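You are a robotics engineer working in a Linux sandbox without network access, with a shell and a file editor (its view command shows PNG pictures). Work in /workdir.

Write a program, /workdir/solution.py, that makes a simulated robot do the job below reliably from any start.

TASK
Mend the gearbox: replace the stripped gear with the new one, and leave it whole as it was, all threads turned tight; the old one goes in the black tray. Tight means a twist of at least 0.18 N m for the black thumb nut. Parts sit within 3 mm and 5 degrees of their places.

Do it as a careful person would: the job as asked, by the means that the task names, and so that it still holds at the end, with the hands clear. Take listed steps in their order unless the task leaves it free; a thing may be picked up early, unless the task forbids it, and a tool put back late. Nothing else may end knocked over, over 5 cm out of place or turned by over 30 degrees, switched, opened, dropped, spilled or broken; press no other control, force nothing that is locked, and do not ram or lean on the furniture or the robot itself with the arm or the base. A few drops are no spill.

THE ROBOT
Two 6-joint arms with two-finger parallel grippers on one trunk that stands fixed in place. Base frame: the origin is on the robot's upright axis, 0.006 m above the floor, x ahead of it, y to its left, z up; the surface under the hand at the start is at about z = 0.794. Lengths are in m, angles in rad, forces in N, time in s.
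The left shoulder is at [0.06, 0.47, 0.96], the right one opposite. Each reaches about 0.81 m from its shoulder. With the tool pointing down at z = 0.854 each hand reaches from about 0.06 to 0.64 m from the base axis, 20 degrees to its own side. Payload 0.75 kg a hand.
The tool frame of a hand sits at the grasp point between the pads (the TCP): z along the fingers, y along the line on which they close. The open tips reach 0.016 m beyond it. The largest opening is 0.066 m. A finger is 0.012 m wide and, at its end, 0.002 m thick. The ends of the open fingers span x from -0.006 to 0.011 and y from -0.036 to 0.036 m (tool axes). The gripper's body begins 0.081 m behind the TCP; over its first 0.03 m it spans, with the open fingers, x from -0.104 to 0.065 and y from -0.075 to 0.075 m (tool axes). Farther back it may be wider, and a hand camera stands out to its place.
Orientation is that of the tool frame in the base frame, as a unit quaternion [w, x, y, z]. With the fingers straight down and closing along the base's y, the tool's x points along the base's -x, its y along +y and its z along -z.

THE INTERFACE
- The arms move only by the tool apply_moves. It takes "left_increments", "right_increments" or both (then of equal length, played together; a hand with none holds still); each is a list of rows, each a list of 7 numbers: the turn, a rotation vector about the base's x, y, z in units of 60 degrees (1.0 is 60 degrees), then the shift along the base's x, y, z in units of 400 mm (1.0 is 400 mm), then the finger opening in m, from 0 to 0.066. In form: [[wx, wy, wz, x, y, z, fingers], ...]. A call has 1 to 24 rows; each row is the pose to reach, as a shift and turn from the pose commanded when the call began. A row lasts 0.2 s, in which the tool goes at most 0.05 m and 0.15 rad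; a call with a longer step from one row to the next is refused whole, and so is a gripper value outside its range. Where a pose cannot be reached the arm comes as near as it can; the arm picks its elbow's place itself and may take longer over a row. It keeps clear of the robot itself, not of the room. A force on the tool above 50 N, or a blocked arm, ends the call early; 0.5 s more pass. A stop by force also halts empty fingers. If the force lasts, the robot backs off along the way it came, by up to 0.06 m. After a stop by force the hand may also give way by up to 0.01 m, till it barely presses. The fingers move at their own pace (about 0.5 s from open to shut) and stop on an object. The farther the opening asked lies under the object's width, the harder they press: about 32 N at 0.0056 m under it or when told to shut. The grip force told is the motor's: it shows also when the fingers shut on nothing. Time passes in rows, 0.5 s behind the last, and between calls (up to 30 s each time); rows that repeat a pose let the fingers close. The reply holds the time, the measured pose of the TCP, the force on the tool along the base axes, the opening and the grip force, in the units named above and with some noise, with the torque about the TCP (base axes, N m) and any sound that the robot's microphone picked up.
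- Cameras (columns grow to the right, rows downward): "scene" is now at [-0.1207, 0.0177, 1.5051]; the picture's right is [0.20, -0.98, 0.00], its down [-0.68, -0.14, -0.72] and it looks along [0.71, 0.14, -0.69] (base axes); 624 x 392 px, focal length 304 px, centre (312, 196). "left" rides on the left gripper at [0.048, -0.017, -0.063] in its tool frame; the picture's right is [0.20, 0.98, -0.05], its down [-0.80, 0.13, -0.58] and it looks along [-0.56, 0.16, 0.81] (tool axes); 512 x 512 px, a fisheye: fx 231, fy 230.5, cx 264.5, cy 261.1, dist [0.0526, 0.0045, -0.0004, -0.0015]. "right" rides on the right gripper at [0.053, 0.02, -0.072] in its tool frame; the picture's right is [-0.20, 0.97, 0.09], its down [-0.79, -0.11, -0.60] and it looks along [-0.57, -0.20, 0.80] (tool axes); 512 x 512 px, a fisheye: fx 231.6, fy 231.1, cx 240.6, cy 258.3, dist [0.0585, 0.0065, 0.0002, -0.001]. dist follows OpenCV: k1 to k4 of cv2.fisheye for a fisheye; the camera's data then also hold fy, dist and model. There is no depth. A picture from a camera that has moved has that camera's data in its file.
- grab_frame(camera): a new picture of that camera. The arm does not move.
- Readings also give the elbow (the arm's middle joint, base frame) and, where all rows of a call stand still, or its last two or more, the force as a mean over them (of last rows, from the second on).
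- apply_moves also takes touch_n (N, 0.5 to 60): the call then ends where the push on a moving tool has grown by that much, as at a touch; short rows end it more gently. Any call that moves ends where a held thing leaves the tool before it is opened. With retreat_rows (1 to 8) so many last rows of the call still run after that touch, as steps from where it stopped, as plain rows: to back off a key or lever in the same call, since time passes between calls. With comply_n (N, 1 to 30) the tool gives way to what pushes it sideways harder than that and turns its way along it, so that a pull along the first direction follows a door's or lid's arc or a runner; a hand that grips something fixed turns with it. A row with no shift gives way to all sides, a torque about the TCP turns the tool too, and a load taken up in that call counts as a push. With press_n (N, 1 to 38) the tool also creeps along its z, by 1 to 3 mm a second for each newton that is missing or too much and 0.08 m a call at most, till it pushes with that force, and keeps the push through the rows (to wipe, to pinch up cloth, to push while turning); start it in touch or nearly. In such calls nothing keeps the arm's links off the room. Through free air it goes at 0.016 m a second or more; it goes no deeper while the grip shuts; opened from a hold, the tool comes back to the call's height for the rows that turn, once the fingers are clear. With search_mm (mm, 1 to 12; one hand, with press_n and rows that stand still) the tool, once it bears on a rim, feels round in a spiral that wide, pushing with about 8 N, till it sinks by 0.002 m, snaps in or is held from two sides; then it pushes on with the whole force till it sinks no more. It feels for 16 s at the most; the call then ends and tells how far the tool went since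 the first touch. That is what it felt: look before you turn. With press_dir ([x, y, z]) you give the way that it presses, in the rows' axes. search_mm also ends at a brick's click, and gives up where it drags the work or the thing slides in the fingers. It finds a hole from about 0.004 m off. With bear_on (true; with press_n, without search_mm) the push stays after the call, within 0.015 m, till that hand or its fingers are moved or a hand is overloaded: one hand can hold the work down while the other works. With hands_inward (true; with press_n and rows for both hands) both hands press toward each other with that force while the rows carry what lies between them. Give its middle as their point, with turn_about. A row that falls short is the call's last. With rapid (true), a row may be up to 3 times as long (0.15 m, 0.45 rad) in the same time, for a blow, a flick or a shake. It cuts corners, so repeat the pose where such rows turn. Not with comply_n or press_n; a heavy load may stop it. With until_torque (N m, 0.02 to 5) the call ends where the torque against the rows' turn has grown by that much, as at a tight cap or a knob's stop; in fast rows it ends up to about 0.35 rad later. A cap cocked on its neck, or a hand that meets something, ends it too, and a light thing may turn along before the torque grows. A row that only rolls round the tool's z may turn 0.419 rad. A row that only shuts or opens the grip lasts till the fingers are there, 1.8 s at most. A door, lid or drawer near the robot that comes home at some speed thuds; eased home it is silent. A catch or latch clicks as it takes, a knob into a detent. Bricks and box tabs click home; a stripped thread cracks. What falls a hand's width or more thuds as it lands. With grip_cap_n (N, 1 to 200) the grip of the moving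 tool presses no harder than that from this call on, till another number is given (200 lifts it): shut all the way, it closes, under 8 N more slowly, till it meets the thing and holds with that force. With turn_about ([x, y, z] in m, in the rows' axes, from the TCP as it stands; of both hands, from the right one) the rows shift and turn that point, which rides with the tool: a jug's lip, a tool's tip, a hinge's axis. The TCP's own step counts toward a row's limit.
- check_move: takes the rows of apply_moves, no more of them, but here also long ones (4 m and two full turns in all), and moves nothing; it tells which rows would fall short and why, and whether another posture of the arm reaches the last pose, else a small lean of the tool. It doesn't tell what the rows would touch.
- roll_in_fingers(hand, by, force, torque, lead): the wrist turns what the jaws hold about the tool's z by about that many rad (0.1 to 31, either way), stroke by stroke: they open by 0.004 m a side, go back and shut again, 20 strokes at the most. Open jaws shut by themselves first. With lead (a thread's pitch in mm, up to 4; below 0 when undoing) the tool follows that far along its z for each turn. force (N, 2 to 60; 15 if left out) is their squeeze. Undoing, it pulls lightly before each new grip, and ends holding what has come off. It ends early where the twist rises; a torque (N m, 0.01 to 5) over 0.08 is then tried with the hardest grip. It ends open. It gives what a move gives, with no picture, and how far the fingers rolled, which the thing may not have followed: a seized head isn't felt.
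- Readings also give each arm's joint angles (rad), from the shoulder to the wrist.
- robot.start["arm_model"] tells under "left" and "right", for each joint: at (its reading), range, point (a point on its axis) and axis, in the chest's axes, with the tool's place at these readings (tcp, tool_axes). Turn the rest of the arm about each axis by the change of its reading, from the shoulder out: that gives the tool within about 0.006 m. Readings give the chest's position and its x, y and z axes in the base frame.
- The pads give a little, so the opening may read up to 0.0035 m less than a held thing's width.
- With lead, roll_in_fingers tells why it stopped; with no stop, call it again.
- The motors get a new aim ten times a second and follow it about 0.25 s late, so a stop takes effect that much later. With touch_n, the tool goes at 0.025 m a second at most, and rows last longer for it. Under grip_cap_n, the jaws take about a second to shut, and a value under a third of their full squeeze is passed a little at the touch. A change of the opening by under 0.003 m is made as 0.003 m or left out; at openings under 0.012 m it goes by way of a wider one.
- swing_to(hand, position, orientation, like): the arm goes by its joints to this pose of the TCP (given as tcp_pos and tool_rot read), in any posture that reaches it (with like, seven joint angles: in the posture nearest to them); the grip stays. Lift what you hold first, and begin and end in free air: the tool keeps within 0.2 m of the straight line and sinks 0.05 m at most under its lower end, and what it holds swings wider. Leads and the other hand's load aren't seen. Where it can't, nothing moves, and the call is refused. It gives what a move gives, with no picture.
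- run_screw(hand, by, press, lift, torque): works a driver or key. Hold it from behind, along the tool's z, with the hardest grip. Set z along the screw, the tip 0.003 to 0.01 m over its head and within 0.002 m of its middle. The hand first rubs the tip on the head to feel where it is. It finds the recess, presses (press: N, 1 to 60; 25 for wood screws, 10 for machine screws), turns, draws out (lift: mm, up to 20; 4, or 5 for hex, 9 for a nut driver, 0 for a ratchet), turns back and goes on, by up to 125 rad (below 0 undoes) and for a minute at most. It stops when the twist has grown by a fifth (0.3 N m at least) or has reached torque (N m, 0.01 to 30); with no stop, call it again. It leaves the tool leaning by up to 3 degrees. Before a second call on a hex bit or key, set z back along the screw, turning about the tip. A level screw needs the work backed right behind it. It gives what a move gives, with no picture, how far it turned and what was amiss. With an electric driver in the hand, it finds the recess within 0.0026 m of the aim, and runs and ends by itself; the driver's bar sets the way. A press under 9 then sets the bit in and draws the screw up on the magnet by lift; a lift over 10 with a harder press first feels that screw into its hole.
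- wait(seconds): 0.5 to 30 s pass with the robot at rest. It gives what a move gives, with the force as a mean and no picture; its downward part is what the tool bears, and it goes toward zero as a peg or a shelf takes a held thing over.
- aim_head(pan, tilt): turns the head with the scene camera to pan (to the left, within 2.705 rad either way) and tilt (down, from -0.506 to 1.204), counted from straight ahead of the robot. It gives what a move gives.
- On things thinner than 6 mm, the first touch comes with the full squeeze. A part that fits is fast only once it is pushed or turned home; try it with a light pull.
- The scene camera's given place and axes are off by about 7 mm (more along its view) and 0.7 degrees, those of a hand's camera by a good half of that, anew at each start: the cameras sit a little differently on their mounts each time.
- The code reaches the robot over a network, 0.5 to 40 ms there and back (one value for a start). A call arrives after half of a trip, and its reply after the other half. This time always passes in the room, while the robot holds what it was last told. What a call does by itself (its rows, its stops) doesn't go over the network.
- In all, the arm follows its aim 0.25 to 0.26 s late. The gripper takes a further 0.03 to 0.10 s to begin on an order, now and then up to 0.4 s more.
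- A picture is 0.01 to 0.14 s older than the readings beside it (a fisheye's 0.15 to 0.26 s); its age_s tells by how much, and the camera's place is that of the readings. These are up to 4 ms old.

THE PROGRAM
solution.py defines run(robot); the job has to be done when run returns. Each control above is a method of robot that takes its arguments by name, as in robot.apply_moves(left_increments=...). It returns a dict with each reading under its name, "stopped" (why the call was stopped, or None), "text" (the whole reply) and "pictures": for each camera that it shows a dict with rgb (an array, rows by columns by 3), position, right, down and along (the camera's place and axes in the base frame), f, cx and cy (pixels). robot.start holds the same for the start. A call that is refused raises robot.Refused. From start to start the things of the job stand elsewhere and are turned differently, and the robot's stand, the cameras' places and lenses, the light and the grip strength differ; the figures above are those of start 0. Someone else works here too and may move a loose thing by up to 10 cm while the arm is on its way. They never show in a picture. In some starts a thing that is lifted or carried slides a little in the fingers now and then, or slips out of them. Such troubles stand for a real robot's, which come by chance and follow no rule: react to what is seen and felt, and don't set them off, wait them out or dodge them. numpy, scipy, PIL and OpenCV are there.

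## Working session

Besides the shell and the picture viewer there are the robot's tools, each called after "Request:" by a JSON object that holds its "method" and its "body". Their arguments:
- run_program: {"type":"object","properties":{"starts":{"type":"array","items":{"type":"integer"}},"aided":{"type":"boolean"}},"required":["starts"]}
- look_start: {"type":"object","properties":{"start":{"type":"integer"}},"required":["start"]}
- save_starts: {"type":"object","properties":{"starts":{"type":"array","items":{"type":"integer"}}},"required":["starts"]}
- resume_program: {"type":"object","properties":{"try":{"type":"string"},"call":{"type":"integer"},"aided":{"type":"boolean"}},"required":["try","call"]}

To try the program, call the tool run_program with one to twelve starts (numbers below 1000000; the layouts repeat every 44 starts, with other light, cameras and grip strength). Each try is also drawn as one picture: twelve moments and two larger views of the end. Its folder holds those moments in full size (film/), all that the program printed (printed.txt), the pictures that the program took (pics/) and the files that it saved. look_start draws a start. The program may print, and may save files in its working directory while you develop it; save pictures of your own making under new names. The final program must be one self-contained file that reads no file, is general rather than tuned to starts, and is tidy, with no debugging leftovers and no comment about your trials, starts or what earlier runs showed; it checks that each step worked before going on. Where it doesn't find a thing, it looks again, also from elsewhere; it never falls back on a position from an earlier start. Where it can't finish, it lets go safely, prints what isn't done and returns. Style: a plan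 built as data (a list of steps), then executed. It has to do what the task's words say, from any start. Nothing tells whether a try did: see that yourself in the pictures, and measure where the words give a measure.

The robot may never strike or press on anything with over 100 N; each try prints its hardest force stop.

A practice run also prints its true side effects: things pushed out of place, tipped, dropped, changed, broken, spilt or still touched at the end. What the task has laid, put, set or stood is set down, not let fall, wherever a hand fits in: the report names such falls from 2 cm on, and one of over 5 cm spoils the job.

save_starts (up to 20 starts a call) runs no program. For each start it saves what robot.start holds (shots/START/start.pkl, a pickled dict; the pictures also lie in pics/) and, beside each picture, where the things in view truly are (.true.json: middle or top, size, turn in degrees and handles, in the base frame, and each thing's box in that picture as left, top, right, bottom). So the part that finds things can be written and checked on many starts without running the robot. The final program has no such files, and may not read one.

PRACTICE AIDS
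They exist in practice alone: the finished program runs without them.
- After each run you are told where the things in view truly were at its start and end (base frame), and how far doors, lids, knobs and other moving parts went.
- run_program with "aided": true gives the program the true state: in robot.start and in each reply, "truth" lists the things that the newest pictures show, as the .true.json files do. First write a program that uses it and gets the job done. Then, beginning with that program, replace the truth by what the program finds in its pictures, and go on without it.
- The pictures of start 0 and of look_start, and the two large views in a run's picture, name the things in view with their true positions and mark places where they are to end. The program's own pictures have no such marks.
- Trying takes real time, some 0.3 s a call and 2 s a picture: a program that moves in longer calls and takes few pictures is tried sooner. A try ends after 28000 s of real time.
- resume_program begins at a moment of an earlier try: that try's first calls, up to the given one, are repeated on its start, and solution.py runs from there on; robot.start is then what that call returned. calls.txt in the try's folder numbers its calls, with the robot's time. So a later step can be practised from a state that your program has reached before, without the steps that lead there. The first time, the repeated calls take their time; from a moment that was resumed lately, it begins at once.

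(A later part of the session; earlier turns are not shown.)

```bash
cd /workdir && cat src/a_geom.py src/b_view.py src/c_fit.py
```

```text
from collections import namedtuple
from contextlib import suppress

import cv2
import numpy as np
from scipy import ndimage
from scipy.linalg import block_diag
from scipy.spatial import ConvexHull
from scipy.spatial.transform import Rotation

MM = 0.001
UP = np.array([0.0, 0.0, 1.0])
EDGE_NOISE = 0.7  # pixels


class Failure(Exception):
    """A step cannot be done."""


class Mishap(Exception):
    """Something went wrong that another attempt may put right."""


# ---------------------------------------------------------------- geometry

def rot(vector):
    return cv2.Rodrigues(np.asarray(vector, float))[0]


def rotvec(matrix):
    return Rotation.from_matrix(matrix).as_rotvec()


def frame(rotation=None, origin=(0, 0, 0)):
    pose = np.eye(4)
    if rotation is not None:
        pose[:3, :3] = rotation
    pose[:3, 3] = origin
    return pose


def level(origin, yaw=0.0):
    """An upright frame."""
    return frame(rot(UP * yaw), origin)


def inv(pose):
    return frame(pose[:3, :3].T, -pose[:3, :3].T @ pose[:3, 3])


def apply(pose, points):
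    return np.asarray(points, float) @ pose[:3, :3].T + pose[:3, 3]


def shifted(pose, shift):
    return frame(pose[:3, :3], pose[:3, 3] + shift)


def nudge(six):
    """The motion given by a shift and a rotation vector."""
    return frame(rot(six[3:6]), six[:3])


def gap(goal, pose):
    """Shift and turn, in outer axes, that take pose to goal."""
    return np.r_[goal[:3, 3] - pose[:3, 3], rotvec(goal[:3, :3] @ pose[:3, :3].T)]


def moved(pose, six):
    return frame(rot(six[3:]) @ pose[:3, :3], pose[:3, 3] + six[:3])


def sized(pose, size):
    """A pose within a model, for that model at the given size."""
    return frame(pose[:3, :3], pose[:3, 3] * size)


def yaw_of(pose):
    return np.arctan2(pose[1, 0], pose[0, 0])


def tilt_of(pose):
    return np.arccos(np.clip(abs(pose[2, 2]), 0, 1))


def wrap(angle):
    return (angle + np.pi) % (2 * np.pi) - np.pi


def norm(vectors):
    return np.linalg.norm(vectors, axis=-1)


def unit(vectors):
    return vectors / np.maximum(norm(vectors), 1e-12)[..., None]


# ---------------------------------------------------------------- pictures

class View:
    """A picture with its lens model and the camera's pose as the robot reads it."""

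    def __init__(self, picture):
        self.rgb = cv2.GaussianBlur(picture["rgb"].astype(np.float32), (0, 0), 0.6)
        axes = np.column_stack([picture["right"], picture["down"], picture["along"]])
        self.pose = frame(Rotation.from_matrix(axes).as_matrix(), picture["position"])
        self.focal = np.array([picture["f"], picture.get("fy", picture["f"])])
        self.centre = np.array([picture["cx"], picture["cy"]]) - 0.5
        self.fisheye = picture.get("model") == "fisheye"
        self.dist = np.r_[np.asarray(picture["dist"])[::-1], 1.0] if self.fisheye else None

    def project(self, points):
        """Pixels of points given in the camera's axes."""
        if not self.fisheye:
            return points[..., :2] / np.maximum(points[..., 2:], 1e-6) * self.focal + self.centre
        side = np.maximum(np.hypot(points[..., 0], points[..., 1]), 1e-12)
        angle = np.minimum(np.arctan2(side, points[..., 2]), 1.6)
        bent = angle * np.polyval(self.dist, angle ** 2)
        return points[..., :2] * (bent / side)[..., None] * self.focal + self.centre

    def rays(self, pixels):
        """Unit rays, in the camera's axes, through pixels."""
        flat = (np.asarray(pixels, float) - self.centre) / self.focal
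        bent = np.maximum(norm(flat), 1e-12)
        angle = np.arctan(bent)
        for _ in range(8 if self.fisheye else 0):
            angle = bent / np.polyval(self.dist, np.minimum(angle, 1.4) ** 2)
        return np.concatenate([flat * (np.sin(angle) / bent)[..., None], np.cos(angle)[..., None]], -1)

    def shows(self, pixels, margin=6):
        size = np.array(self.rgb.shape[1::-1])
        inside = np.all((pixels > margin) & (pixels < size - 1 - margin), -1)
        return inside & (norm(pixels - self.centre) < 245 - margin) if self.fisheye else inside

    def sample(self, pixels, image=None):
        """Colours at a two-dimensional array of pixels."""
        image = self.rgb if image is None else image
        return cv2.remap(image, pixels.astype(np.float32), None, cv2.INTER_LINEAR,
                         borderMode=cv2.BORDER_REPLICATE)


FAINT = ("dark", "toothed", "ivory")  # paints whose edges can be told from others only nearby


def strength(paint, rgb):
    """How strongly colours show a paint: above 0 on it, and about 1 less beside it."""
    r, g, b = np.moveaxis(np.log(rgb + 12.0), -1, 0)
    if paint == "red":
        return 1.6 * (r - g) - 0.65
    if paint == "orange":
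        return 0.9 * (r - g) + 0.6 * (r - b) - 0.7
    if paint == "green":
        return 2.5 * (g - np.maximum(r, b)) - 0.25
    if paint == "blue":
        return 2.5 * (b - np.maximum(r, g)) - 0.35
    if paint == "grey":
        return 0.75 - 3 * np.hypot(r - g, b - g)
    light = 2 * np.minimum(b, r) - r if paint == "white" else (r + g + b) / 3
    light = light - np.percentile(light, 70)
    return light * {"dark": -1, "black": -1, "hole": -1, "toothed": 1.7}.get(paint, 1)


class Solid:
    """A convex piece of a model. With a paint its outline is matched; without, it only hides."""

    def __init__(self, corners, paint=None, hides=True):
        corners = np.asarray(corners, float) * MM
        hull = ConvexHull(corners)
        self.paint, self.hides, self.middle = paint, hides, corners.mean(0)
        self.radius = norm(corners - self.middle).max()
        self.planes = np.unique(hull.equations.round(8) + 0.0, axis=0)
        pairs = [(i, j, np.delete(hull.simplices[i], k))
                 for i, row in enumerate(hull.neighbors) for k, j in enumerate(row)
                 if i < j and hull.equations[i, :3] @ hull.equations[j, :3] < 0.9999]
        self.faces = hull.equations[[(i, j) for i, j, _ in pairs]]
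        self.ends = corners[[ends for _, _, ends in pairs]]

    def outline(self, eye):
        """Points and directions along the outline as seen from eye."""
        facing = self.faces @ np.r_[eye, 1.0] > 0
        ends = self.ends[facing[:, 0] != facing[:, 1]]
        spans = ends[:, 1] - ends[:, 0]
        counts = np.maximum(np.round(norm(spans) / (0.017 * norm(eye - self.middle))), 1).astype(int)
        edge = np.repeat(np.arange(len(ends)), counts)
        part = (np.arange(len(edge)) - (np.cumsum(counts) - counts)[edge] + 0.5) / counts[edge]
        return ends[edge, 0] + part[:, None] * spans[edge], unit(spans)[edge]

    def blocks(self, eye, points, beyond=1.0):
        """Which sight lines from eye to the points, stretched by the factor beyond, meet this solid."""
        rays = points - eye
        near = norm(np.cross(unit(rays), self.middle - eye)) < self.radius
        slope = rays[near] @ self.planes[:, :3].T
        cut = -(self.planes @ np.r_[eye, 1.0]) / np.where(abs(slope) < 1e-12, 1e-12, slope)
        enter = np.where(slope < 0, cut, 0).max(1, initial=0)
        leave = np.where(slope >= 0, cut, beyond).min(1, initial=beyond)
        near[near] = leave - enter > 1e-3
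        return near


def box(x0, x1, y0, y1, z0, z1, paint=None):
    return Solid([(x, y, z) for x in (x0, x1) for y in (y0, y1) for z in (z0, z1)], paint)


def disc(x, y, radius, z0, z1, paint=None, hides=True):
    count = int(np.clip(3 * radius, 12, 44))
    radius *= 2 / (1 + np.cos(np.pi / count))
    return Solid([(x + radius * np.cos(a), y + radius * np.sin(a), z)
                  for a in np.arange(count) * 2 * np.pi / count for z in (z0, z1)], paint, hides)


def scaled(pose, size):
    return pose @ np.diag([size, size, size, 1.0])


def hidden(things, points, paint=None):
    """Which points (camera axes) lie behind the things, or with a paint: in line with that paint."""
    mask = np.zeros(len(points), bool)
    for solids, pose in things:
        back = np.linalg.inv(pose)
        local = apply(back, points)
        for solid in solids:
            if solid.hides and paint in (None, solid.paint):
                mask |= solid.blocks(back[:3, 3], local, 1.0 if paint is None else 3.0)
    return mask


def match_outline(view, things, index, reach):
    """Pairs the visible outline points of one thing with the picture's edges within reach pixels.

    Returns the model points, the edge pixels, the outward normals, the edges' clearness and their weights.
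    """
    solids, pose = things[index]
    eye = np.linalg.inv(pose)[:3, 3]
    found = [(np.zeros((0, 3)), np.zeros((0, 2)), np.zeros((0, 2)), np.zeros(0), np.zeros(0))]
    for paint, body in sorted({(s.paint, s.hides) for s in solids if s.paint}):
        if paint in FAINT and reach > 8:
            continue
        lines = [(*s.outline(eye), s.middle) for s in solids if (s.paint, s.hides) == (paint, body)]
        points = np.vstack([line[0] for line in lines])
        seen = apply(pose, points)
        along = np.vstack([line[1] for line in lines]) @ pose[:3, :3].T
        outward = np.vstack([line[0] - line[2] for line in lines]) @ pose[:3, :3].T
        across = unit(np.cross(along, seen))
        across *= (np.sign((across * outward).sum(1)) * norm(seen) / view.focal[0])[:, None]
        keep = view.shows(view.project(seen)) & ~hidden(things, 0.995 * seen + 0.3 * across)
        if body:
            others = things[:index] + things[index + 1:]
            keep &= ~hidden(things, seen + 2.5 * across, paint)
            keep &= ~hidden(others, 0.97 * seen + 2.5 * across) & ~hidden(others, 0.97 * seen - 2.5 * across)
        if not keep.any():
            continue
        points, seen, along, across = points[keep], seen[keep], along[keep], across[keep]
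        pixels = view.project(seen)
        tangent = unit(view.project(seen + 1e-4 * along) - pixels)
        normal = tangent[:, ::-1] * [1, -1]
        normal *= np.sign((normal * (view.project(seen + across) - pixels)).sum(1))[:, None]
        offset, clear = find_edges(view, pixels, normal, tangent, paint, reach)
        weight = np.full(len(points), 4 if paint == "hole" else 1)
        found.append((points, pixels + offset[:, None] * normal, normal, clear, weight))
    return [np.concatenate(column) for column in zip(*found)]


def find_edges(view, pixels, normal, tangent, paint, reach):
    """Where the paint ends along each normal, in pixels, and how clear that edge is."""
    steps = np.arange(-reach - 4.0, reach + 4.01, 0.5)
    line = pixels[:, None] + steps[None, :, None] * normal[:, None]
    along, merge = (3, np.min) if paint == "toothed" else (1, np.mean)
    colours = merge([view.sample(line + side * tangent[:, None]) for side in range(-along, along + 1)], 0)
    value = np.log(colours + 12.0) if paint == "ivory" else strength(paint, colours)
    drop = np.roll(value, 3, 1) - np.roll(value, -3, 1)
    if paint == "ivory":  # it may be lighter or darker than what is behind it
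        drop = norm(drop) * (np.roll(strength("grey", colours), 8, 1) > -0.7)
    change = np.roll(colours, 1, 1) - np.roll(colours, -1, 1)
    score = np.minimum(drop, 0.5 + 0.3 * drop) * (1 - 0.5 * (steps / (reach + 0.5)) ** 2)
    best = np.where(abs(steps) <= reach, score, -9).argmax(1)
    rows = np.arange(len(pixels))
    slope = (change * unit(colours[rows, best - 4] - colours[rows, best + 4])[:, None]).sum(2)
    offset = steps[best]
    for _ in range(3):
        mass = np.maximum(slope[:, 1:-1], 0) ** 2 * np.exp(-0.5 * ((steps[1:-1] - offset[:, None]) / 1.2) ** 2)
        offset = (mass @ steps[1:-1] + 1e-9 * offset) / (mass.sum(1) + 1e-9)
    return offset, np.clip((drop[rows, best] - 0.08) / 0.25, 0, 1)


class Fit:
    """Finds the numbers x for which the models of scene(x) lie on the edges in their pictures.

    scene(x) gives (view, things, count) for each picture: things are (solids, pose in the camera's
    axes), and the first count of them are matched. spread is how far x is expected to be from zero.
    """

    def __init__(self, scene, spread, reaches=(10, 6, 3, 2), start=None):
        spread = np.asarray(spread, float)
        self.scene, self.x = scene, np.zeros(len(spread)) if start is None else np.array(start, float)
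        for reach in reaches:
            self.matches = [[match_outline(view, things, i, reach) for i in range(count)]
                            for view, things, count in scene(self.x)]
            clear, weight = np.hstack([match[3:] for row in self.matches for match in row])
            misses = self.misses(self.x)
            slopes = np.column_stack([(self.misses(self.x + 1e-3 * step) - misses) / 1e-3
                                      for step in np.diag(spread)])
            step = np.zeros(len(spread))
            for soft in (reach, 0.5 * reach, 0.3 * reach, 0.25 * reach, 0.25 * reach):
                trust = clear * weight / (1 + ((misses + slopes @ step) / soft) ** 2) / EDGE_NOISE ** 2
                normal = slopes.T @ (slopes * trust[:, None]) + np.eye(len(spread))
                step = -np.linalg.solve(normal, slopes.T @ (trust * misses) + self.x / spread)
            self.x = self.x + step * spread
        self.covariance = np.linalg.inv(normal) * np.outer(spread, spread)
        good = (abs(self.misses(self.x)) < 1.2) & (clear > 0.2)
        self.count, self.share = len(good), weight[good].sum() / max(weight.sum(), 20)

    def misses(self, x):
        return np.concatenate([((view.project(apply(pose, points)) - edges) * normals).sum(1)
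                               for (view, things, _), row in zip(self.scene(x), self.matches)
                               for (_, pose), (points, edges, normals, *_) in zip(things, row)])



def top_view(view, camera, centre, half, cell):
    """Points of a level grid round centre, the colours that the picture has there, and which it shows."""
    steps = np.arange(-round(half / cell), round(half / cell) + 1) * cell
    points = centre + np.stack(np.meshgrid(steps, steps, 0.0, indexing="ij"), -1)[:, :, 0]
    pixels = view.project(apply(inv(camera), points))
    return points, view.sample(pixels), view.shows(pixels)


def outside(points, half):
    """How far points lie outside an oblong, or outside a circle if its halves are equal."""
    if half[0] == half[1]:
        return norm(points[..., :2]) - half[0]
    over = abs(points[..., :2]) - half
    return norm(np.maximum(over, 0)) + np.minimum(over.max(-1), 0)


def rim(half):
    """Points round an oblong, or round a circle if its halves are equal."""
    points = np.array([(x, y, 0) for x in np.linspace(-1, 1, 7) for y in (-1, 0, 1) if y or abs(x) == 1])
    return unit(points) * half[0] if half[0] == half[1] else points * np.r_[half, 0]


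def likely_poses(view, camera, patches, centre, radius, size=1.0, screens=()):
    """Upright poses round centre, best first, at which a thing's patches of paint stand out.

    A patch is (paint, middle, halves), in mm. The screens are things that block the view.
    """
    span = max(np.hypot(*middle[:2]) + np.hypot(*halves) for _, middle, halves in patches) * size
    cell = np.clip(span / 20, 1, 4)
    steps = np.arange(-round(1.4 * span / cell), round(1.4 * span / cell) + 1) * cell / size
    window = np.stack(np.meshgrid(steps, steps, 0.0, indexing="ij"), -1)[:, :, 0]
    yaws = np.arange(1 if all(halves[0] == halves[1] for *_, halves in patches) else 48) * np.pi / 24
    scores, layers = 0, []
    for paint, middle, halves in patches:
        points, rgb, seen = top_view(view, camera, centre + UP * middle[2] * MM * size, radius + span * MM, cell * MM)
        seen[seen] = ~hidden(screens, apply(inv(camera), points[seen]))
        if not seen.any():
            return []
        value = np.full(seen.shape, np.nan, np.float32)
        value[seen] = np.clip(strength(paint, rgb[seen]), {"white": -0.5, "ivory": -0.5, "hole": -2}.get(paint, 0), 1.2)
        distances = [outside(window @ rot(UP * yaw) - middle, halves) for yaw in yaws]
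        masks = [(d < 0, (d > 0) & (d < min(12, 1.2 * min(halves)))) for d in distances]
        contrast = [cv2.filter2D(np.nan_to_num(value), -1, inner / inner.sum() - ring / ring.sum())
                    for inner, ring in masks]
        if paint == "hole":
            ring = (masks[0][1] & (distances[0] > 1)).astype(np.uint8)
            contrast = [4 * (np.nan_to_num(value, nan=-2) - cv2.dilate(np.nan_to_num(value, nan=2), ring))]
        scores = scores + np.sqrt(np.maximum(contrast, 0)) * (norm((points - centre)[..., :2]) < radius)
        layers.append((np.pad(value, len(steps) // 2, constant_values=np.nan), masks))
    ranked = []
    for _ in range(10):
        turn, row, column = np.unravel_index(scores.argmax(), scores.shape)
        merit = scores.max()
        for value, masks in layers:
            inner, ring = (value[row:row + len(steps), column:column + len(steps)][mask] for mask in masks[turn])
            if min(np.isfinite(inner).mean(), np.isfinite(ring).mean()) > 0.4:
                merit += np.sqrt(max(np.nanpercentile(inner, 30) - np.nanpercentile(ring, 75), 0))
        ranked.append((merit, level((*points[row, column, :2], centre[2]), yaws[turn])))
        scores[:, norm(points - points[row, column]) < 0.7 * span * MM] = 0
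    return [pose for merit, pose in sorted(ranked, key=lambda pair: -pair[0]) if merit > 0.3]
```

```bash
cd /workdir && cat src/d_models.py src/e_arm.py
```

```text
# ---------------------------------------------------------------- models (mm)

def finger(side, paint):
    """One finger, in tool axes, with its pad at y = 0."""
    blade = [(8.7, 0, 16), (-1, 0, 16), (8.7, 2.15, 16), (-1, 2, 16),
             (17.9, 21.6, -29.2), (21, 1.5, -29.2), (-17.2, 4.4, -29.2), (-15, 20, -29.2)]
    knuckle = [(x, y, z) for x, z in ((-17, -29), (18, -29), (27, -37), (30, -44), (26, -66), (-30, -66))
               for y in (4.5, 25)]
    flip = np.array([1, side, 1])
    return [Solid(blade * flip, paint), Solid(knuckle * flip)]


FINGERS = {side: finger(side, "black") for side in (1, -1)}


def fingers(mount, opening):
    """Both fingers as things in the axes of the hand's camera."""
    return [(FINGERS[side], inv(mount) @ frame(None, (0, side * opening / 2, 0))) for side in (1, -1)]


def gear(pinion, paint):
    """A wheel under a pinion. Their top faces and the bore are marks that hide nothing."""
    return [disc(0, 0, 20.4, 0, 6, paint), disc(0, 0, pinion + 0.4, 6, 18, paint),
            disc(0, 0, 19.6, 5.99, 6, "toothed", False), disc(0, 0, pinion - 0.4, 17.99, 18, "toothed", False),
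            disc(0, 0, 2.05, 17.99, 18, "hole", False)]


def tray(height, paint):
    return [box(-48.2, 48.2, -48.2, 48.2, 0, height, paint)]


STUDS = [(-64, -19), (60, 19)]
SHAFTS = [(-38, 6), (-10, 6), (18, 6)]
BODY = [box(-89.5, 89.5, -41.5, 41.5, 9.29, 9.3, "grey"), box(-76.2, 76.2, -29.1, 29.1, 10.8, 13, "dark"),
        disc(66, -24, 4, 13, 47, "dark"), disc(-68, 23, 4, 13, 47, "dark"),
        box(-73, -55, -5, 17, 13, 45), box(41, 71, -17.3, -1.2, 13, 35),
        box(41, 71, -17.3, -15.3, 35, 39), box(41, 71, -3.2, -1.2, 35, 39),
        disc(-38, 6, 20.3, 14, 20, "blue"), disc(-38, 6, 8.3, 20, 32, "blue"),
        *[disc(x, y, 7, 13, 47, "dark") for x, y in STUDS], *[disc(x, y, 2.6, 47, 59) for x, y in STUDS],
        *[disc(x, y, 3.3, 13, 47.5) for x, y in SHAFTS[1:]]]
COVER = [box(-76, -34, -29, 29, 2.2, 5, "red"), box(13.6, 76, -29, 29, 2.2, 5, "red"),
         box(-34, 13.6, -29, -15.8, 2.2, 5, "red"), box(-34, 13.6, 15.8, 29, 2.2, 5, "red")]
NUT = [disc(0, 0, 12.5, 4.7, 14, "black"), disc(0, 0, 7, 0, 4.7), disc(0, 0, 3.1, 13.99, 14, "black", False)]
ROD = [box(-46.3, 40, -5, 5, 0, 10.7, "orange"), box(40, 46.3, -5, 5, 0, 10.7, "black")]
BLACK_TRAY, WHITE_TRAY = tray(23, "black"), tray(10, "white")


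# ---------------------------------------------------------------- arms

JOINTS = [0, 1, 3, 4, 5, 6]
STIFFNESS = np.array([80.0, 80.0, 80.0, 10.0, 10.0, 10.0])  # N m per rad
JUMP = np.array([2.0, 7.0, 7.0, 7.0, 7.0, 7.0]) * 1e-3  # how far a joint slips once it breaks loose, rad
SAG = np.array([0.0, -18.0, 0.0, 0.0, -16.0, 0.0]) * 1e-3  # lag that bears the arm's weight, rad
ELBOW_LEAST = 0.35
ROLL_MOST = 2.98
LEAN_FIRST = np.array([1, 1, 1, 0.02, 0.02, 0.02])
REST = np.array([0.3, -0.65, 1.75, 0.0, 1.8, 0.0])  # folded up beside the shoulder
WIDE = 0.066
DOWN = np.diag([-1.0, 1.0, -1.0])


def pointing_down(position, yaw):
    """A tool pose with the fingers down and the camera looking along yaw."""
    return frame(rot(UP * yaw) @ DOWN, position)


Shot = namedtuple("Shot", "view angles opening")


class Arm:
    """One arm: its kinematics, its friction and what is known about its true pose."""

    def __init__(self, robot, side, unknowns):
        self.robot, self.side = robot, side
        self.offset, self.bend, self.play = unknowns.reshape(3, 6)  # kept up to date by World
        model, chest = robot.start["arm_model"][side], np.array(robot.start["chest position"])
        self.axes = unit(np.array(model["axis"])[JOINTS])
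        self.pivots = np.array(model["point"])[JOINTS] + chest
        self.zero = np.array(model["at"])[JOINTS]
        self.tool = frame(Rotation.from_matrix(np.array(model["tool_axes"]).T).as_matrix(), model["tcp"] + chest)
        self.shoulder = self.pivots[1]
        self.hand_length = norm(self.tool[:3, 3] - self.pivots[4])
        self.undoing = -np.sign(self.axes[5] @ self.tool[:3, 2])  # the way the last joint undoes a nut
        self.band = np.array([2.5, 22.0, 9.0, 4.0, 4.0, 4.0]) * 1e-3  # lag that friction causes, rad
        self.jaws, self.resting, self.flicked = WIDE, False, np.zeros(6, bool)
        self.take(robot.start)
        self.sag = SAG
        self.aim = self.solve(pointing_down(self.pose[:3, 3], 0), self.angles) - self.sag
        self.first = Shot(View(robot.start["pictures"][side]), self.angles, self.opening)
        self.bracket = self.told = inv(self.pose) @ self.first.view.pose

    def forward(self, angles):
        """The tool's pose and the Jacobian at these joint angles."""
        pose, axes, pivots = np.eye(4), [], []
        for axis, pivot, angle in zip(self.axes, self.pivots, angles - self.zero):
            axes.append(pose[:3, :3] @ axis)
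            pivots.append(apply(pose, pivot))
            turn = rot(axis * angle)
            pose = pose @ frame(turn, pivot - turn @ pivot)
        pose = pose @ self.tool
        return pose, np.hstack([np.cross(axes, pose[:3, 3] - pivots), axes]).T

    def solve(self, goal, angles):
        """Joint angles near the given ones that reach goal, or come near it with the elbow still bent."""
        for _ in range(30):
            pose, jacobian = self.forward(angles + self.offset)
            miss = gap(goal, moved(pose, self.play))
            if norm(miss) < 1e-5:
                break
            step = np.linalg.solve(jacobian.T @ jacobian + 1e-5 * np.eye(6), jacobian.T @ miss)
            if angles[2] + step[2] < ELBOW_LEAST:
                step[2] = ELBOW_LEAST - angles[2]
                rest = np.arange(6) != 2
                step[rest] = np.linalg.lstsq(jacobian[:, rest] * LEAN_FIRST[:, None],
                                             (miss - jacobian[:, 2] * step[2]) * LEAN_FIRST, rcond=None)[0]
            angles = angles + step * min(1.0, 0.4 / max(abs(step).max(), 1e-9))
            if norm(step) < 1e-5:
                break
        return angles

    def take(self, reply):
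        """Takes in the readings of a reply."""
        self.reply = reply
        position = np.array(reply[self.side + "_tcp_pos"])
        angles = np.array(reply[self.side + "_joint angles"])[JOINTS]
        pose, jacobian = self.forward(angles)
        self.angles = angles + np.linalg.pinv(jacobian[:3]) @ (position - pose[:3, 3])
        self.jacobian = jacobian
        self.opening = reply[self.side + "_opening"]
        self.twist = reply[self.side + "_moment"][2]

    def pose_at(self, angles):
        """The best knowledge of the tool's true pose at these readings."""
        return moved(self.forward(angles + self.offset)[0], self.play)

    @property
    def pose(self):
        return self.pose_at(self.angles)

    @property
    def mount(self):
        """The camera's true pose in the tool's axes."""
        return nudge(self.bend) @ self.bracket

    @property
    def lag(self):
        return self.aim - self.angles

    def follow(self, path, **options):
        """Commands a list of joint angles, in as many rows and calls as that takes."""
        origin, rows = self.forward(self.aim + self.sag)[0], []
        for angles in path:
            change = angles - self.aim
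            six = self.forward(self.aim + change / 2)[1] @ change
            count = int(max(norm(six[:3]) / 0.044, norm(six[3:]) / (0.135 if change[:5].any() else 0.4))) + 1
            rows += [self.forward(self.aim + self.sag + change * k / count)[0] for k in range(1, count + 1)]
            self.aim = angles
        self.flicked = np.zeros(6, bool)
        for first in range(0, len(rows), 24):
            steps = [gap(row, origin) for row in rows[first:first + 24]]
            steps = [np.r_[step[3:] / np.radians(60), step[:3] / 0.4, self.jaws].tolist() for step in steps]
            self.take(self.robot.apply_moves(**{self.side + "_increments": steps}, **options))
            if self.reply["stopped"] or "out of reach" in self.reply["text"]:
                self.aim = self.angles - self.sag
                raise Mishap(self.reply["stopped"] or "a place is out of reach")
            origin = rows[first + len(steps) - 1]

    def relax(self, lag=None):
        """In free air, a lag beyond friction, or beyond the given one, counts as sag."""
        excess = self.lag - (np.clip(self.lag, -self.band, self.band) if lag is None else lag)
        self.aim, self.sag = self.aim - excess, self.sag + excess

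    def go(self, *goals, pace=0.03):
        """Moves through free air along straight lines, leading each joint by its friction."""
        angles, lag, path = self.angles, self.lag, []
        for goal in goals:
            end = self.solve(goal, angles)
            roll = np.clip(wrap(end[5]), -ROLL_MOST, ROLL_MOST)
            origin = self.pose_at(angles)
            six = gap(self.pose_at(np.r_[end[:5], angles[5]]), origin)
            count = int(max(norm(six[:3]) / pace, norm(six[3:]) / 0.12)) + 1
            straight = angles
            for k, turned in enumerate(np.linspace(angles[5], roll, count + 1)[1:], 1):
                straight = self.solve(moved(origin, six * k / count), straight)
                ahead = np.r_[straight[:5], turned]
                lag = np.clip(lag + 4 * (ahead - angles) * self.band / JUMP, -self.band, self.band)
                angles = ahead
                path.append(angles + lag)
        self.follow(path)
        note("go", self.lag * 1000, round(self.angles[5], 2))
        self.relax()

    def swing(self, *postures):
        """Moves through free air joint by joint."""
        self.play[:] = 0
        self.follow(postures)
        self.relax()

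    def rest(self):
        """Folds the arm and swings it out of the way."""
        if not self.resting:
            self.swing(np.r_[self.angles[0], REST[1:5], self.angles[5]], REST)
            self.resting = True

    def unfold(self, goal):
        """Swings the resting arm towards goal and unfolds it to there."""
        if self.resting:
            way = goal[:3, 3] - self.shoulder
            waist = self.axes[0, 2] * np.arctan2(way[1], way[0])
            end = self.solve(goal, np.array([waist, 0.7, 1.0, 0.0, 1.4, 0.0]))
            end[5] = np.clip(wrap(end[5]), -ROLL_MOST, ROLL_MOST)
            self.swing(np.r_[waist, REST[1:5], end[5]], end)
            self.resting = False

    def roll(self, angle):
        """Turns the last joint alone to this angle."""
        self.follow([np.r_[self.aim[:5], angle]])

    def push(self, force):
        """Bears down with about this many newtons beyond friction; below zero it pulls up."""
        aim = self.aim.copy()
        aim[1] = self.angles[1] + np.sign(force) * self.band[1] - force * self.jacobian[2, 1] / STIFFNESS[1]
        self.follow([aim] * 2)

    def land(self, lowest):
        """Sinks till something bears the hand (True) or the tool is down at the height lowest (False)."""
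        stalled = False
        while self.pose[2, 3] > lowest:
            height = self.pose[2, 3]
            self.push(3.5 if stalled else 1.3)
            note("land", (self.pose[2, 3] - height) * 1000, self.lag * 1000)
            still = height - self.pose[2, 3] < 0.5 * MM
            if still and stalled:
                self.push(1.3)
                return True
            stalled = still
        return False

    def wiggle(self, width, twist=0.0):
        """Circles the wrist, wider and then narrower again, so that a held part finds its way."""
        phases = np.arange(1, 24)
        sizes = np.sin(np.pi * phases / 23) ** 0.6
        self.follow([self.aim + size * np.array([0, 0, 0, width * np.cos(1.1 * phase), width * np.sin(1.1 * phase),
                                                 twist * np.sin(1.9 * phase)]) for phase, size in zip(phases, sizes)])

    def upright(self, position):
        """The pose at position with the fingers straight down and the wrist turned as it is."""
        return pointing_down(position, yaw_of(self.pose) + np.pi)

    def trim(self, goal, tolerance, point=(0, 0, 0), length=0.0, landing=False):
        """Brings a point of the tool over its goal with the wrist alone, which has the least friction.

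        The tolerance also holds this length away from the point. With landing, it allows for the arc of land.
        """
        for _ in range(12):
            lever = self.pose[:3, :3] @ point
            slopes = self.jacobian[:3] + np.cross(self.jacobian[3:].T, lever).T
            miss = apply(goal, point) - apply(self.pose, point)
            if landing:
                miss -= slopes[:, 1] * miss[2] / slopes[2, 1]
            miss[2], slopes[2] = length * gap(goal, self.pose)[5], max(length, MM) * self.jacobian[5]
            note("trim", miss * 1000, self.lag * 1000)
            if norm(miss) < tolerance:
                return True
            need = np.r_[0, 0, 0, np.linalg.solve(slopes[:, 3:], miss)]
            active = abs(need) * norm(slopes.T) > 0.55 * tolerance
            self.relax(np.where(active & self.flicked, 0.6 * need, self.lag))
            end = self.angles + np.where(active, need, self.lag)
            if not self.flicked.any():
                end[1] = self.angles[1]  # a strained shoulder would creep while the wrist shakes
            away = end - active * 0.025
            self.follow([away, away, end, end])
            self.relax(self.lag * [0.5, 1, 0.5, 1, 1, 1])
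            self.flicked = active
        return False

    def reach(self, goal, tolerance=0.6 * MM, height=1.2 * MM, **trim):
        """Moves to goal and corrects what friction leaves; False if something is in the way."""
        sags, places = [], []
        for _ in range(6):
            sags.append(self.sag)
            self.go(goal, pace=0.012)
            miss = gap(goal, self.pose)
            note("reach", miss * 1000, self.lag * 1000)
            if abs(miss[2]) < height and norm(miss[:2]) < 2.5 * MM:
                break
            places.append(miss[:3])
            if len(places) > 2 and np.ptp(norm(np.array(places[-3:]))) < 0.1 * norm(miss[:3]) > 0.3 * MM:
                self.ease(sags[-3])
                note("blocked")
                return False
        self.trim(goal, tolerance, **trim)
        return True

    def ease(self, sag):
        """Stops pressing: what was counted as sag since it had this value was an obstacle."""
        self.relax(self.lag + self.sag - sag)
        self.follow([self.angles] * 2)

    def grip(self, opening, force=200):
        """Works the jaws with the arm unstrained, so that the hand stays where it is."""
        if opening and not self.jaws:
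            self.follow([self.angles] * 2)
        self.jaws = opening
        self.follow([self.angles] * 4, grip_cap_n=force)
        for _ in range(3):
            if abs(self.opening - opening) > 2 * MM and self.reply[self.side + "_grip_force"] < 5:
                self.take(self.robot.wait(seconds=0.5))

    def snap(self):
        """A picture of the hand's camera with the readings that go with it, taken at rest."""
        self.take(self.robot.wait(seconds=0.5))
        return Shot(View(self.robot.grab_frame(camera=self.side)["pictures"][self.side]), self.angles, self.opening)

    def calibrate(self, shots):
        """Finds where the camera truly sits from the fingers' outlines."""
        fit = Fit(lambda x: [(shot.view, fingers(moved(self.told, x), shot.opening), 2) for shot in shots],
                  [4 * MM] * 3 + [0.002] * 3, (45, 30, 16, 8, 4, 2, 2))
        note("calibrate", self.side, fit.x * 1000, fit.share)
        if fit.share < 0.5:
            raise Failure(f"the {self.side} camera does not show the fingers")
        self.bracket = moved(self.told, fit.x)
```

```bash
cd /workdir && cat src/f_world.py src/g_bench.py
```

```text
# ---------------------------------------------------------------- what is where

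PLAY = np.repeat([0.4 * MM, 0.004], 3)  # how far a free hand strays from its calibrated pose
STRAIN = np.repeat([1.5 * MM, 0.02], 3)  # the same for a hand that touches the gearbox
SLIDE = np.array([3 * MM, 3 * MM, 0, 0.04])  # how far a touch may move the gearbox
ADRIFT = np.array([0.05, 0.05, 0, 1.5])  # how far it may be off when it is sought
CLOSE, NEAR, FAR = (3, 2, 2), (7, 4, 2, 2), (22, 14, 9, 5, 3, 2)  # pixels within which edges are sought, round by round
WORK_MIDDLE, WORK_RADIUS = (0.45, 0.0), 0.45  # the stretch of bench that the arms reach
FAIR, GOOD, SURE = 0.42, 0.6, 0.7  # the share of an outline that shows a thing: where expected, nearby, anywhere
BULK = [(0, (89, 41), 13), (0, (76, 31), 66), (89, (13, 15), 46)]  # the gearbox as blocks: x, halves, top
BASE_PATCH = ("grey", (0, 0, 10), (89, 41))
CLOSED_PATCHES = [BASE_PATCH, ("red", (0, 0, 52), (76, 29)), *[("black", (*stud, 64), (12, 12)) for stud in STUDS]]
OPEN_PATCHES = [BASE_PATCH, ("blue", (*SHAFTS[0], 22), (20, 20))]


class Part:
    """A loose thing. Its holder is None on the table, the world in the gearbox, or an arm."""

    def __init__(self, name, solids, patches, height, seat=(0, 0, 0), free=0, grip=(0, 0, 0), width=0, slack=None):
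        self.name, self.solids, self.patches = name, solids, patches
        self.half, self.height = np.array(patches[0][2]) * MM, height * MM
        self.round = self.half[0] == self.half[1]
        self.seat = level(np.array(seat) * MM)
        self.free = free * MM  # the lift that frees it from its seat
        self.grip, self.width = np.array(grip) * MM, width * MM  # where the fingertips go, and how far apart
        self.slack = slack  # how loosely it sits in its seat
        self.holder, self.local = None, None
        self.booked = None  # the place on the table that is kept for it


def gear_part(name, paint, pinion, seat):
    patches = [(paint, (0, 0, 6), (20, 20)), ("hole", (0, 0, 18), (2.3, 2.3))]
    return Part(name, gear(pinion, paint), patches, 18, seat, 46 - seat[2], (0, 0, 9), 2 * pinion)


class World:
    """The gearbox's pose and size and the arms' errors, estimated together, and where the parts are."""

    def __init__(self, robot):
        self.state = np.r_[0.4, 0.0, 0.8, 0.0, 1.0, np.zeros(36)]
        self.covariance = np.diag(np.r_[0.02, 0.02, 0.015, 0.1, 0.05, np.zeros(36)] ** 2)
        self.slots = {}
        for side, first in (("left", 5), ("right", 23)):
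            arm = Arm(robot, side, self.state[first:first + 18])
            self.slots[arm] = np.arange(first, first + 18)
            offsets = np.linalg.inv(np.eye(6) / 0.06 ** 2 + arm.jacobian[:3].T @ arm.jacobian[:3] / 0.006 ** 2)
            self.covariance[first:first + 12, first:first + 12] = block_diag(
                offsets, np.diag(np.repeat([0.6 * MM, 0.008], 3) ** 2))
        self.arms = list(self.slots)
        self.nuts = [Part(f"{name} nut", NUT, [("black", (0, 0, 11), (12.5, 12.5))], 14, (*stud, 52), 7, (0, 0, 5.5), 25)
                     for name, stud in zip(("first", "second"), STUDS)]
        self.cover = Part("cover", COVER, [("red", (0, 0, 5), (76, 29))], 5, (0, 0, 47), 12, (0, 0, -2.5), 58,
                          [0.7 * MM, 0.7 * MM, 0.1 * MM, 0.002, 0.002, 0.01])
        self.rod = Part("rod", ROD, [("orange", (-3, 0, 9), (46, 5)), ("black", (43, 0, 9), (3, 5))], 11,
                        (55.5, -9.3, 35), 11, (27, 0, 3), 10, [3 * MM, 0.5 * MM, 0.2 * MM, 0.01, 0.01, 0.02])
        self.green = gear_part("green gear", "green", 9.95, (*SHAFTS[2], 28))
        self.old = gear_part("stripped gear", "ivory", 7.9, (*SHAFTS[1], 21))
        self.new = gear_part("new gear", "ivory", 7.9, (*SHAFTS[1], 21))
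        self.bin = Part("black tray", BLACK_TRAY, [("black", (0, 0, 18), (48.5, 48.4))], 23)
        self.spares = Part("white tray", WHITE_TRAY, [("white", (0, 0, 7), (48.5, 48.4))], 10)
        self.case = Part("gearbox", BODY, CLOSED_PATCHES, 52, grip=(0, 0, 43), width=58)
        for part in (self.case, *self.nuts, self.cover, self.rod, self.green, self.old):
            part.holder, part.local = self, part.seat
        self.trays = [self.bin, self.spares]
        self.parts = [*self.nuts, self.cover, self.rod, self.green, self.old, self.new]

    @property
    def box(self):
        return level(self.state[:3], self.state[3])

    @property
    def table(self):
        return self.state[2]

    @property
    def size(self):
        return self.state[4]

    def scale(self, part):
        return 1.0 if part in self.trays else self.size

    def seat(self, part):
        return self.box @ sized(part.seat, self.size)

    def pose(self, part):
        if part.holder is self:
            return self.box @ sized(part.local, self.size)
        return part.holder.pose @ part.local if part.holder else part.local

    def assign(self, part, holder, pose=None):
        """Notes what holds a part, and its pose if that is new."""
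        pose = self.pose(part) if pose is None else pose
        if holder is self:
            pose = sized(inv(self.box) @ pose, 1 / self.size)
        elif holder:
            pose = inv(holder.pose) @ pose
        part.holder, part.local = holder, pose

    def room(self, points, ignore=()):
        """How far points are from the gearbox and from the things on the table."""
        blocks = [(part.local, part.half * self.scale(part) / self.size, part.height) for part in self.parts + self.trays
                  if part.holder is None and part.local is not None and part not in ignore]
        blocks += [(part.booked, part.half, 0) for part in self.parts if part.booked is not None and part not in ignore]
        if self not in ignore:
            blocks += [(self.box @ level((x * MM * self.size, 0, 0)), np.array(half) * MM, top * MM)
                       for x, half, top in BULK]
        room = np.full(points.shape[:-1], 1.0)
        for pose, half, top in blocks:
            local = apply(inv(pose), points)
            room = np.minimum(room, np.maximum(outside(local, half * self.size), local[..., 2] - top * self.size))
        return room

    def suggest(self, view, part):
        """Poses, best first, at which an overview seems to show a part."""
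        pieces = [(part.solids, np.eye(4))]
        if part is self.case:
            pieces += [(p.solids, p.local) for p in (self.cover, self.rod, *self.nuts) if p.holder is self]
        guesses = likely_poses(view, view.pose, self.patches(part), np.r_[WORK_MIDDLE, self.table], WORK_RADIUS,
                               self.scale(part))
        guesses = [guess for guess in guesses if self.vacant(part, guess)]
        ranked = []
        for rank, guess in enumerate(guesses[:6]):
            for flip in (0, np.pi)[:len(pieces)]:
                def pose(x, origin=guess @ level((0, 0, 0), flip)):
                    return origin @ level((x[0], x[1], 0), x[2])

                def scene(x):
                    whole = scaled(inv(view.pose) @ pose(x), self.scale(part) + x[3])
                    return [(view, [(solids, whole @ local) for solids, local in pieces], len(pieces))]

                fit = Fit(scene, [0.01, 0.01, 0.15, 0.04], (5, 3, 2))
                note("suggest", part.name, rank, fit.count, fit.share, pose(fit.x)[:2, 3] * 1000)
                ranked.append((fit.share - 0.04 * rank, pose(fit.x)))
        return [pose for _, pose in sorted(ranked, key=lambda pair: -pair[0])]

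    def patches(self, part):
        return OPEN_PATCHES if part is self.case and self.cover.holder is not self else part.patches

    def vacant(self, part, pose):
        """Whether no other thing that could be taken for this part is known to be at pose."""
        if part is self.case:
            return True
        if part in self.trays:
            return self.room(pose[:3, 3], (part, *self.parts)) > 0.03
        return all(norm((self.pose(other) - pose)[:3, 3]) > 0.02
                   for other in self.parts if other is not part and other.local is not None)

    def loosen(self, spread=SLIDE):
        """Allows for the gearbox having moved."""
        self.covariance[:4, :4] += np.diag(spread ** 2)

    def fit_box(self, arm, shot, reaches, guess=None):
        """Fits the gearbox and the arm's errors to a hand picture, without taking the result over."""
        known, before = np.r_[:5, self.slots[arm]], self.state.copy()
        whiten = np.linalg.inv(np.linalg.cholesky(self.covariance[np.ix_(known, known)]))
        gain = self.covariance[:, known] @ whiten.T
        matched = [p for p in self.parts if p.holder is self and p not in self.nuts]
        loose = [p for p in matched if p.slack]
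        matched = loose if self.cover in matched else matched
        others = [p for p in self.parts if p.holder in (self, arm) and p not in matched]

        def scene(x):
            self.state[:] = before + gain @ x[:len(known)]
            eye = inv(arm.pose_at(shot.angles) @ arm.mount)
            moves = dict(zip(loose, map(nudge, x[len(known):].reshape(-1, 6))))
            things = [(BODY, scaled(eye @ self.box, self.size))]
            things += [(p.solids, scaled(eye @ self.pose(p) @ moves.get(p, np.eye(4)), self.size))
                       for p in matched + others]
            things += fingers(arm.mount, shot.opening)
            self.state[:] = before
            return [(shot.view, things, 1 + len(matched))]

        spread = np.concatenate([np.ones(len(known)), *[p.slack for p in loose]])
        start = np.zeros(len(spread))
        if guess is not None:
            start[:len(known)] = whiten[:, :4] @ gap(guess, self.box)[[0, 1, 2, 5]]
        fit = Fit(scene, spread, reaches, start)
        fit.gain, fit.surprise = gain, norm(fit.x[:len(known)])
        note("box", arm.side, reaches[0], fit.count, round(fit.share, 2), round(fit.surprise, 1), (gain @ fit.x[:len(known)])[:5] * 1000, fit=fit)
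        return fit

    def track(self, arm, shot, play=PLAY, search=False):
        """Updates all that a hand picture of the gearbox tells; False if it does not show it there."""
        slots = self.slots[arm]
        arm.play[:] = self.covariance[slots[12:]] = self.covariance[:, slots[12:]] = 0
        self.covariance[slots, slots] += np.r_[np.full(6, 2e-4), np.zeros(6), play] ** 2
        before = self.covariance.copy()
        self.loosen(ADRIFT * search)
        fits = [self.fit_box(arm, shot, NEAR)]
        if search:
            guesses = self.guesses(arm, shot, self.case, self.box[:3, 3])[:1]
            guesses += [guess @ level((0, 0, 0), np.pi) for guess in guesses]
            fits += [self.fit_box(arm, shot, FAR, guess) for guess in guesses]
        elif fits[0].share < 0.75 and fits[0].count > 60:
            fits.append(self.fit_box(arm, shot, FAR))
        fit = max(fits, key=lambda fit: fit.share - 0.005 * fit.surprise)
        if fit.share < (GOOD if search or fit.surprise > 4 else FAIR) or fit.surprise > 12 or search and fit.count < 100:
            self.covariance = before
            return False
        count = fit.gain.shape[1]
        self.state += fit.gain @ fit.x[:count]
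        self.covariance -= fit.gain @ (np.eye(count) - fit.covariance[:count, :count]) @ fit.gain.T
        return True

    def screens(self, arm, shot, part):
        """The things that may hide a part in a hand picture."""
        eye = inv(arm.pose_at(shot.angles) @ arm.mount)
        holders = [arm] if part is self.case else [arm, self]
        return [(p.solids, scaled(eye @ self.pose(p), self.size)) for p in (self.case, *self.parts)
                if p.holder in holders and p is not part] + fingers(arm.mount, shot.opening)

    def guesses(self, arm, shot, part, centre, radius=0.13):
        """Poses round centre, best first, at which a hand picture seems to show a part."""
        camera, screens = arm.pose_at(shot.angles) @ arm.mount, self.screens(arm, shot, part)

        def visible(pose):
            points = apply(inv(camera) @ pose, rim(part.half) + UP * part.height / 2)
            return np.mean(shot.view.shows(shot.view.project(points)) & ~hidden(screens, points)) > 0.6

        poses = likely_poses(shot.view, camera, self.patches(part), centre, radius, self.scale(part), screens)
        return [pose for pose in poses if self.vacant(part, pose) and visible(pose)]

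    def locate(self, arm, shot, part, guesses, spread, reaches=NEAR):
        """How well a hand picture shows a part near the best of the guesses, and its pose there."""
        eye, others = inv(arm.pose_at(shot.angles) @ arm.mount), self.screens(arm, shot, part)
        best, found = 0.0, None
        for guess in guesses:
            def pose(x, guess=guess):
                return guess @ level(part.grip) @ nudge(x) @ level(-part.grip)

            def scene(x):
                return [(shot.view, [(part.solids, scaled(eye @ pose(x), self.scale(part))), *others], 1)]

            fit = Fit(scene, spread, reaches)
            note("part", part.name, fit.count, round(fit.share, 2), fit.x * 1000, fit=fit)
            share = fit.share + 0.1 * (part in (self.green, self.old, self.new))  # teeth blur their edges
            if share > best:
                best, found = share, pose(fit.x)
            if best > 0.88:
                break
        return best, found


class Bench:
    """A map of the bench from an overview: where its bare top is, and where something may stand."""

    CELL, HALF = 4 * MM, 0.6

    def __init__(self, view, world):
        camera = view.pose
        self.eye = camera[:3, 3]
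        self.points, rgb, seen = top_view(view, camera, world.box[:3, 3], self.HALF, self.CELL)
        things = [(BODY, world.box)] + [(part.solids, world.pose(part)) for part in world.parts + world.trays
                                        if part.local is not None]
        things = [(solids, scaled(inv(camera) @ pose, world.size)) for solids, pose in things]
        known = hidden(things, apply(inv(camera), self.points.reshape(-1, 3))).reshape(seen.shape)
        known = ndimage.binary_dilation(known, iterations=3)
        r, g, b = np.moveaxis(np.log(cv2.medianBlur(rgb, 3) + 12.0), -1, 0)
        tone = np.dstack([1.5 * (r - g), g - b, 0.3 * g])
        tone -= np.median(tone[ndimage.binary_dilation(known, iterations=6) & ~known], 0)
        even = norm(ndimage.morphological_gradient(cv2.GaussianBlur(tone, (0, 0), 0.8), (3, 3, 1))) < 0.05
        glare = seen & ~known & even & (tone[..., 2] > 0.02)
        bare = ndimage.binary_opening(seen & ~known & (norm(tone) < 0.18), iterations=2)
        bare |= ndimage.binary_propagation(bare & glare, mask=ndimage.binary_opening(glare, iterations=2))
        mat = tone[..., 0] < min(0.55 * np.percentile(tone[seen, 0], 8), -0.4)
        mat = seen & ~known & ndimage.binary_closing(mat, iterations=2)
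        bare |= known & (ndimage.distance_transform_edt(~bare) < ndimage.distance_transform_edt(~mat))
        bare = ndimage.binary_opening(ndimage.binary_closing(bare, iterations=2), iterations=3)
        regions = ndimage.label(bare)[0]
        bare = regions == np.bincount(regions[known & bare], minlength=2)[1:].argmax() + 1
        clutter = ndimage.binary_opening(~(bare | mat | known), iterations=3)
        bare = ndimage.binary_fill_holes(bare) & ~clutter
        bare &= np.roll(bare, 4, 0)  # the front face looks like the top
        self.from_clutter, self.from_edge = self.depth(~clutter), self.depth(bare)

    def shift(self, by):
        self.eye, self.points = self.eye + by, self.points + by

    def depth(self, mask):
        return (ndimage.distance_transform_edt(mask) - ndimage.distance_transform_edt(~mask)) * self.CELL

    def lookup(self, grid, points):
        cells = np.clip(np.rint((points - self.points[0, 0]) / self.CELL).astype(int), 0, len(grid) - 1)
        return grid[cells[..., 0], cells[..., 1]]

    def inside(self, points):
        """How far points lie within the bare top."""
        return self.lookup(self.from_edge, points)

    def room(self, points):
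        """How far points are from unknown things: those leave the top hidden both below and behind."""
        rays = points - self.eye
        behind = self.eye + rays * (self.points[0, 0, 2] - self.eye[2]) / rays[..., 2:]
        return np.maximum(self.lookup(self.from_clutter, points), self.lookup(self.from_clutter, behind))
```

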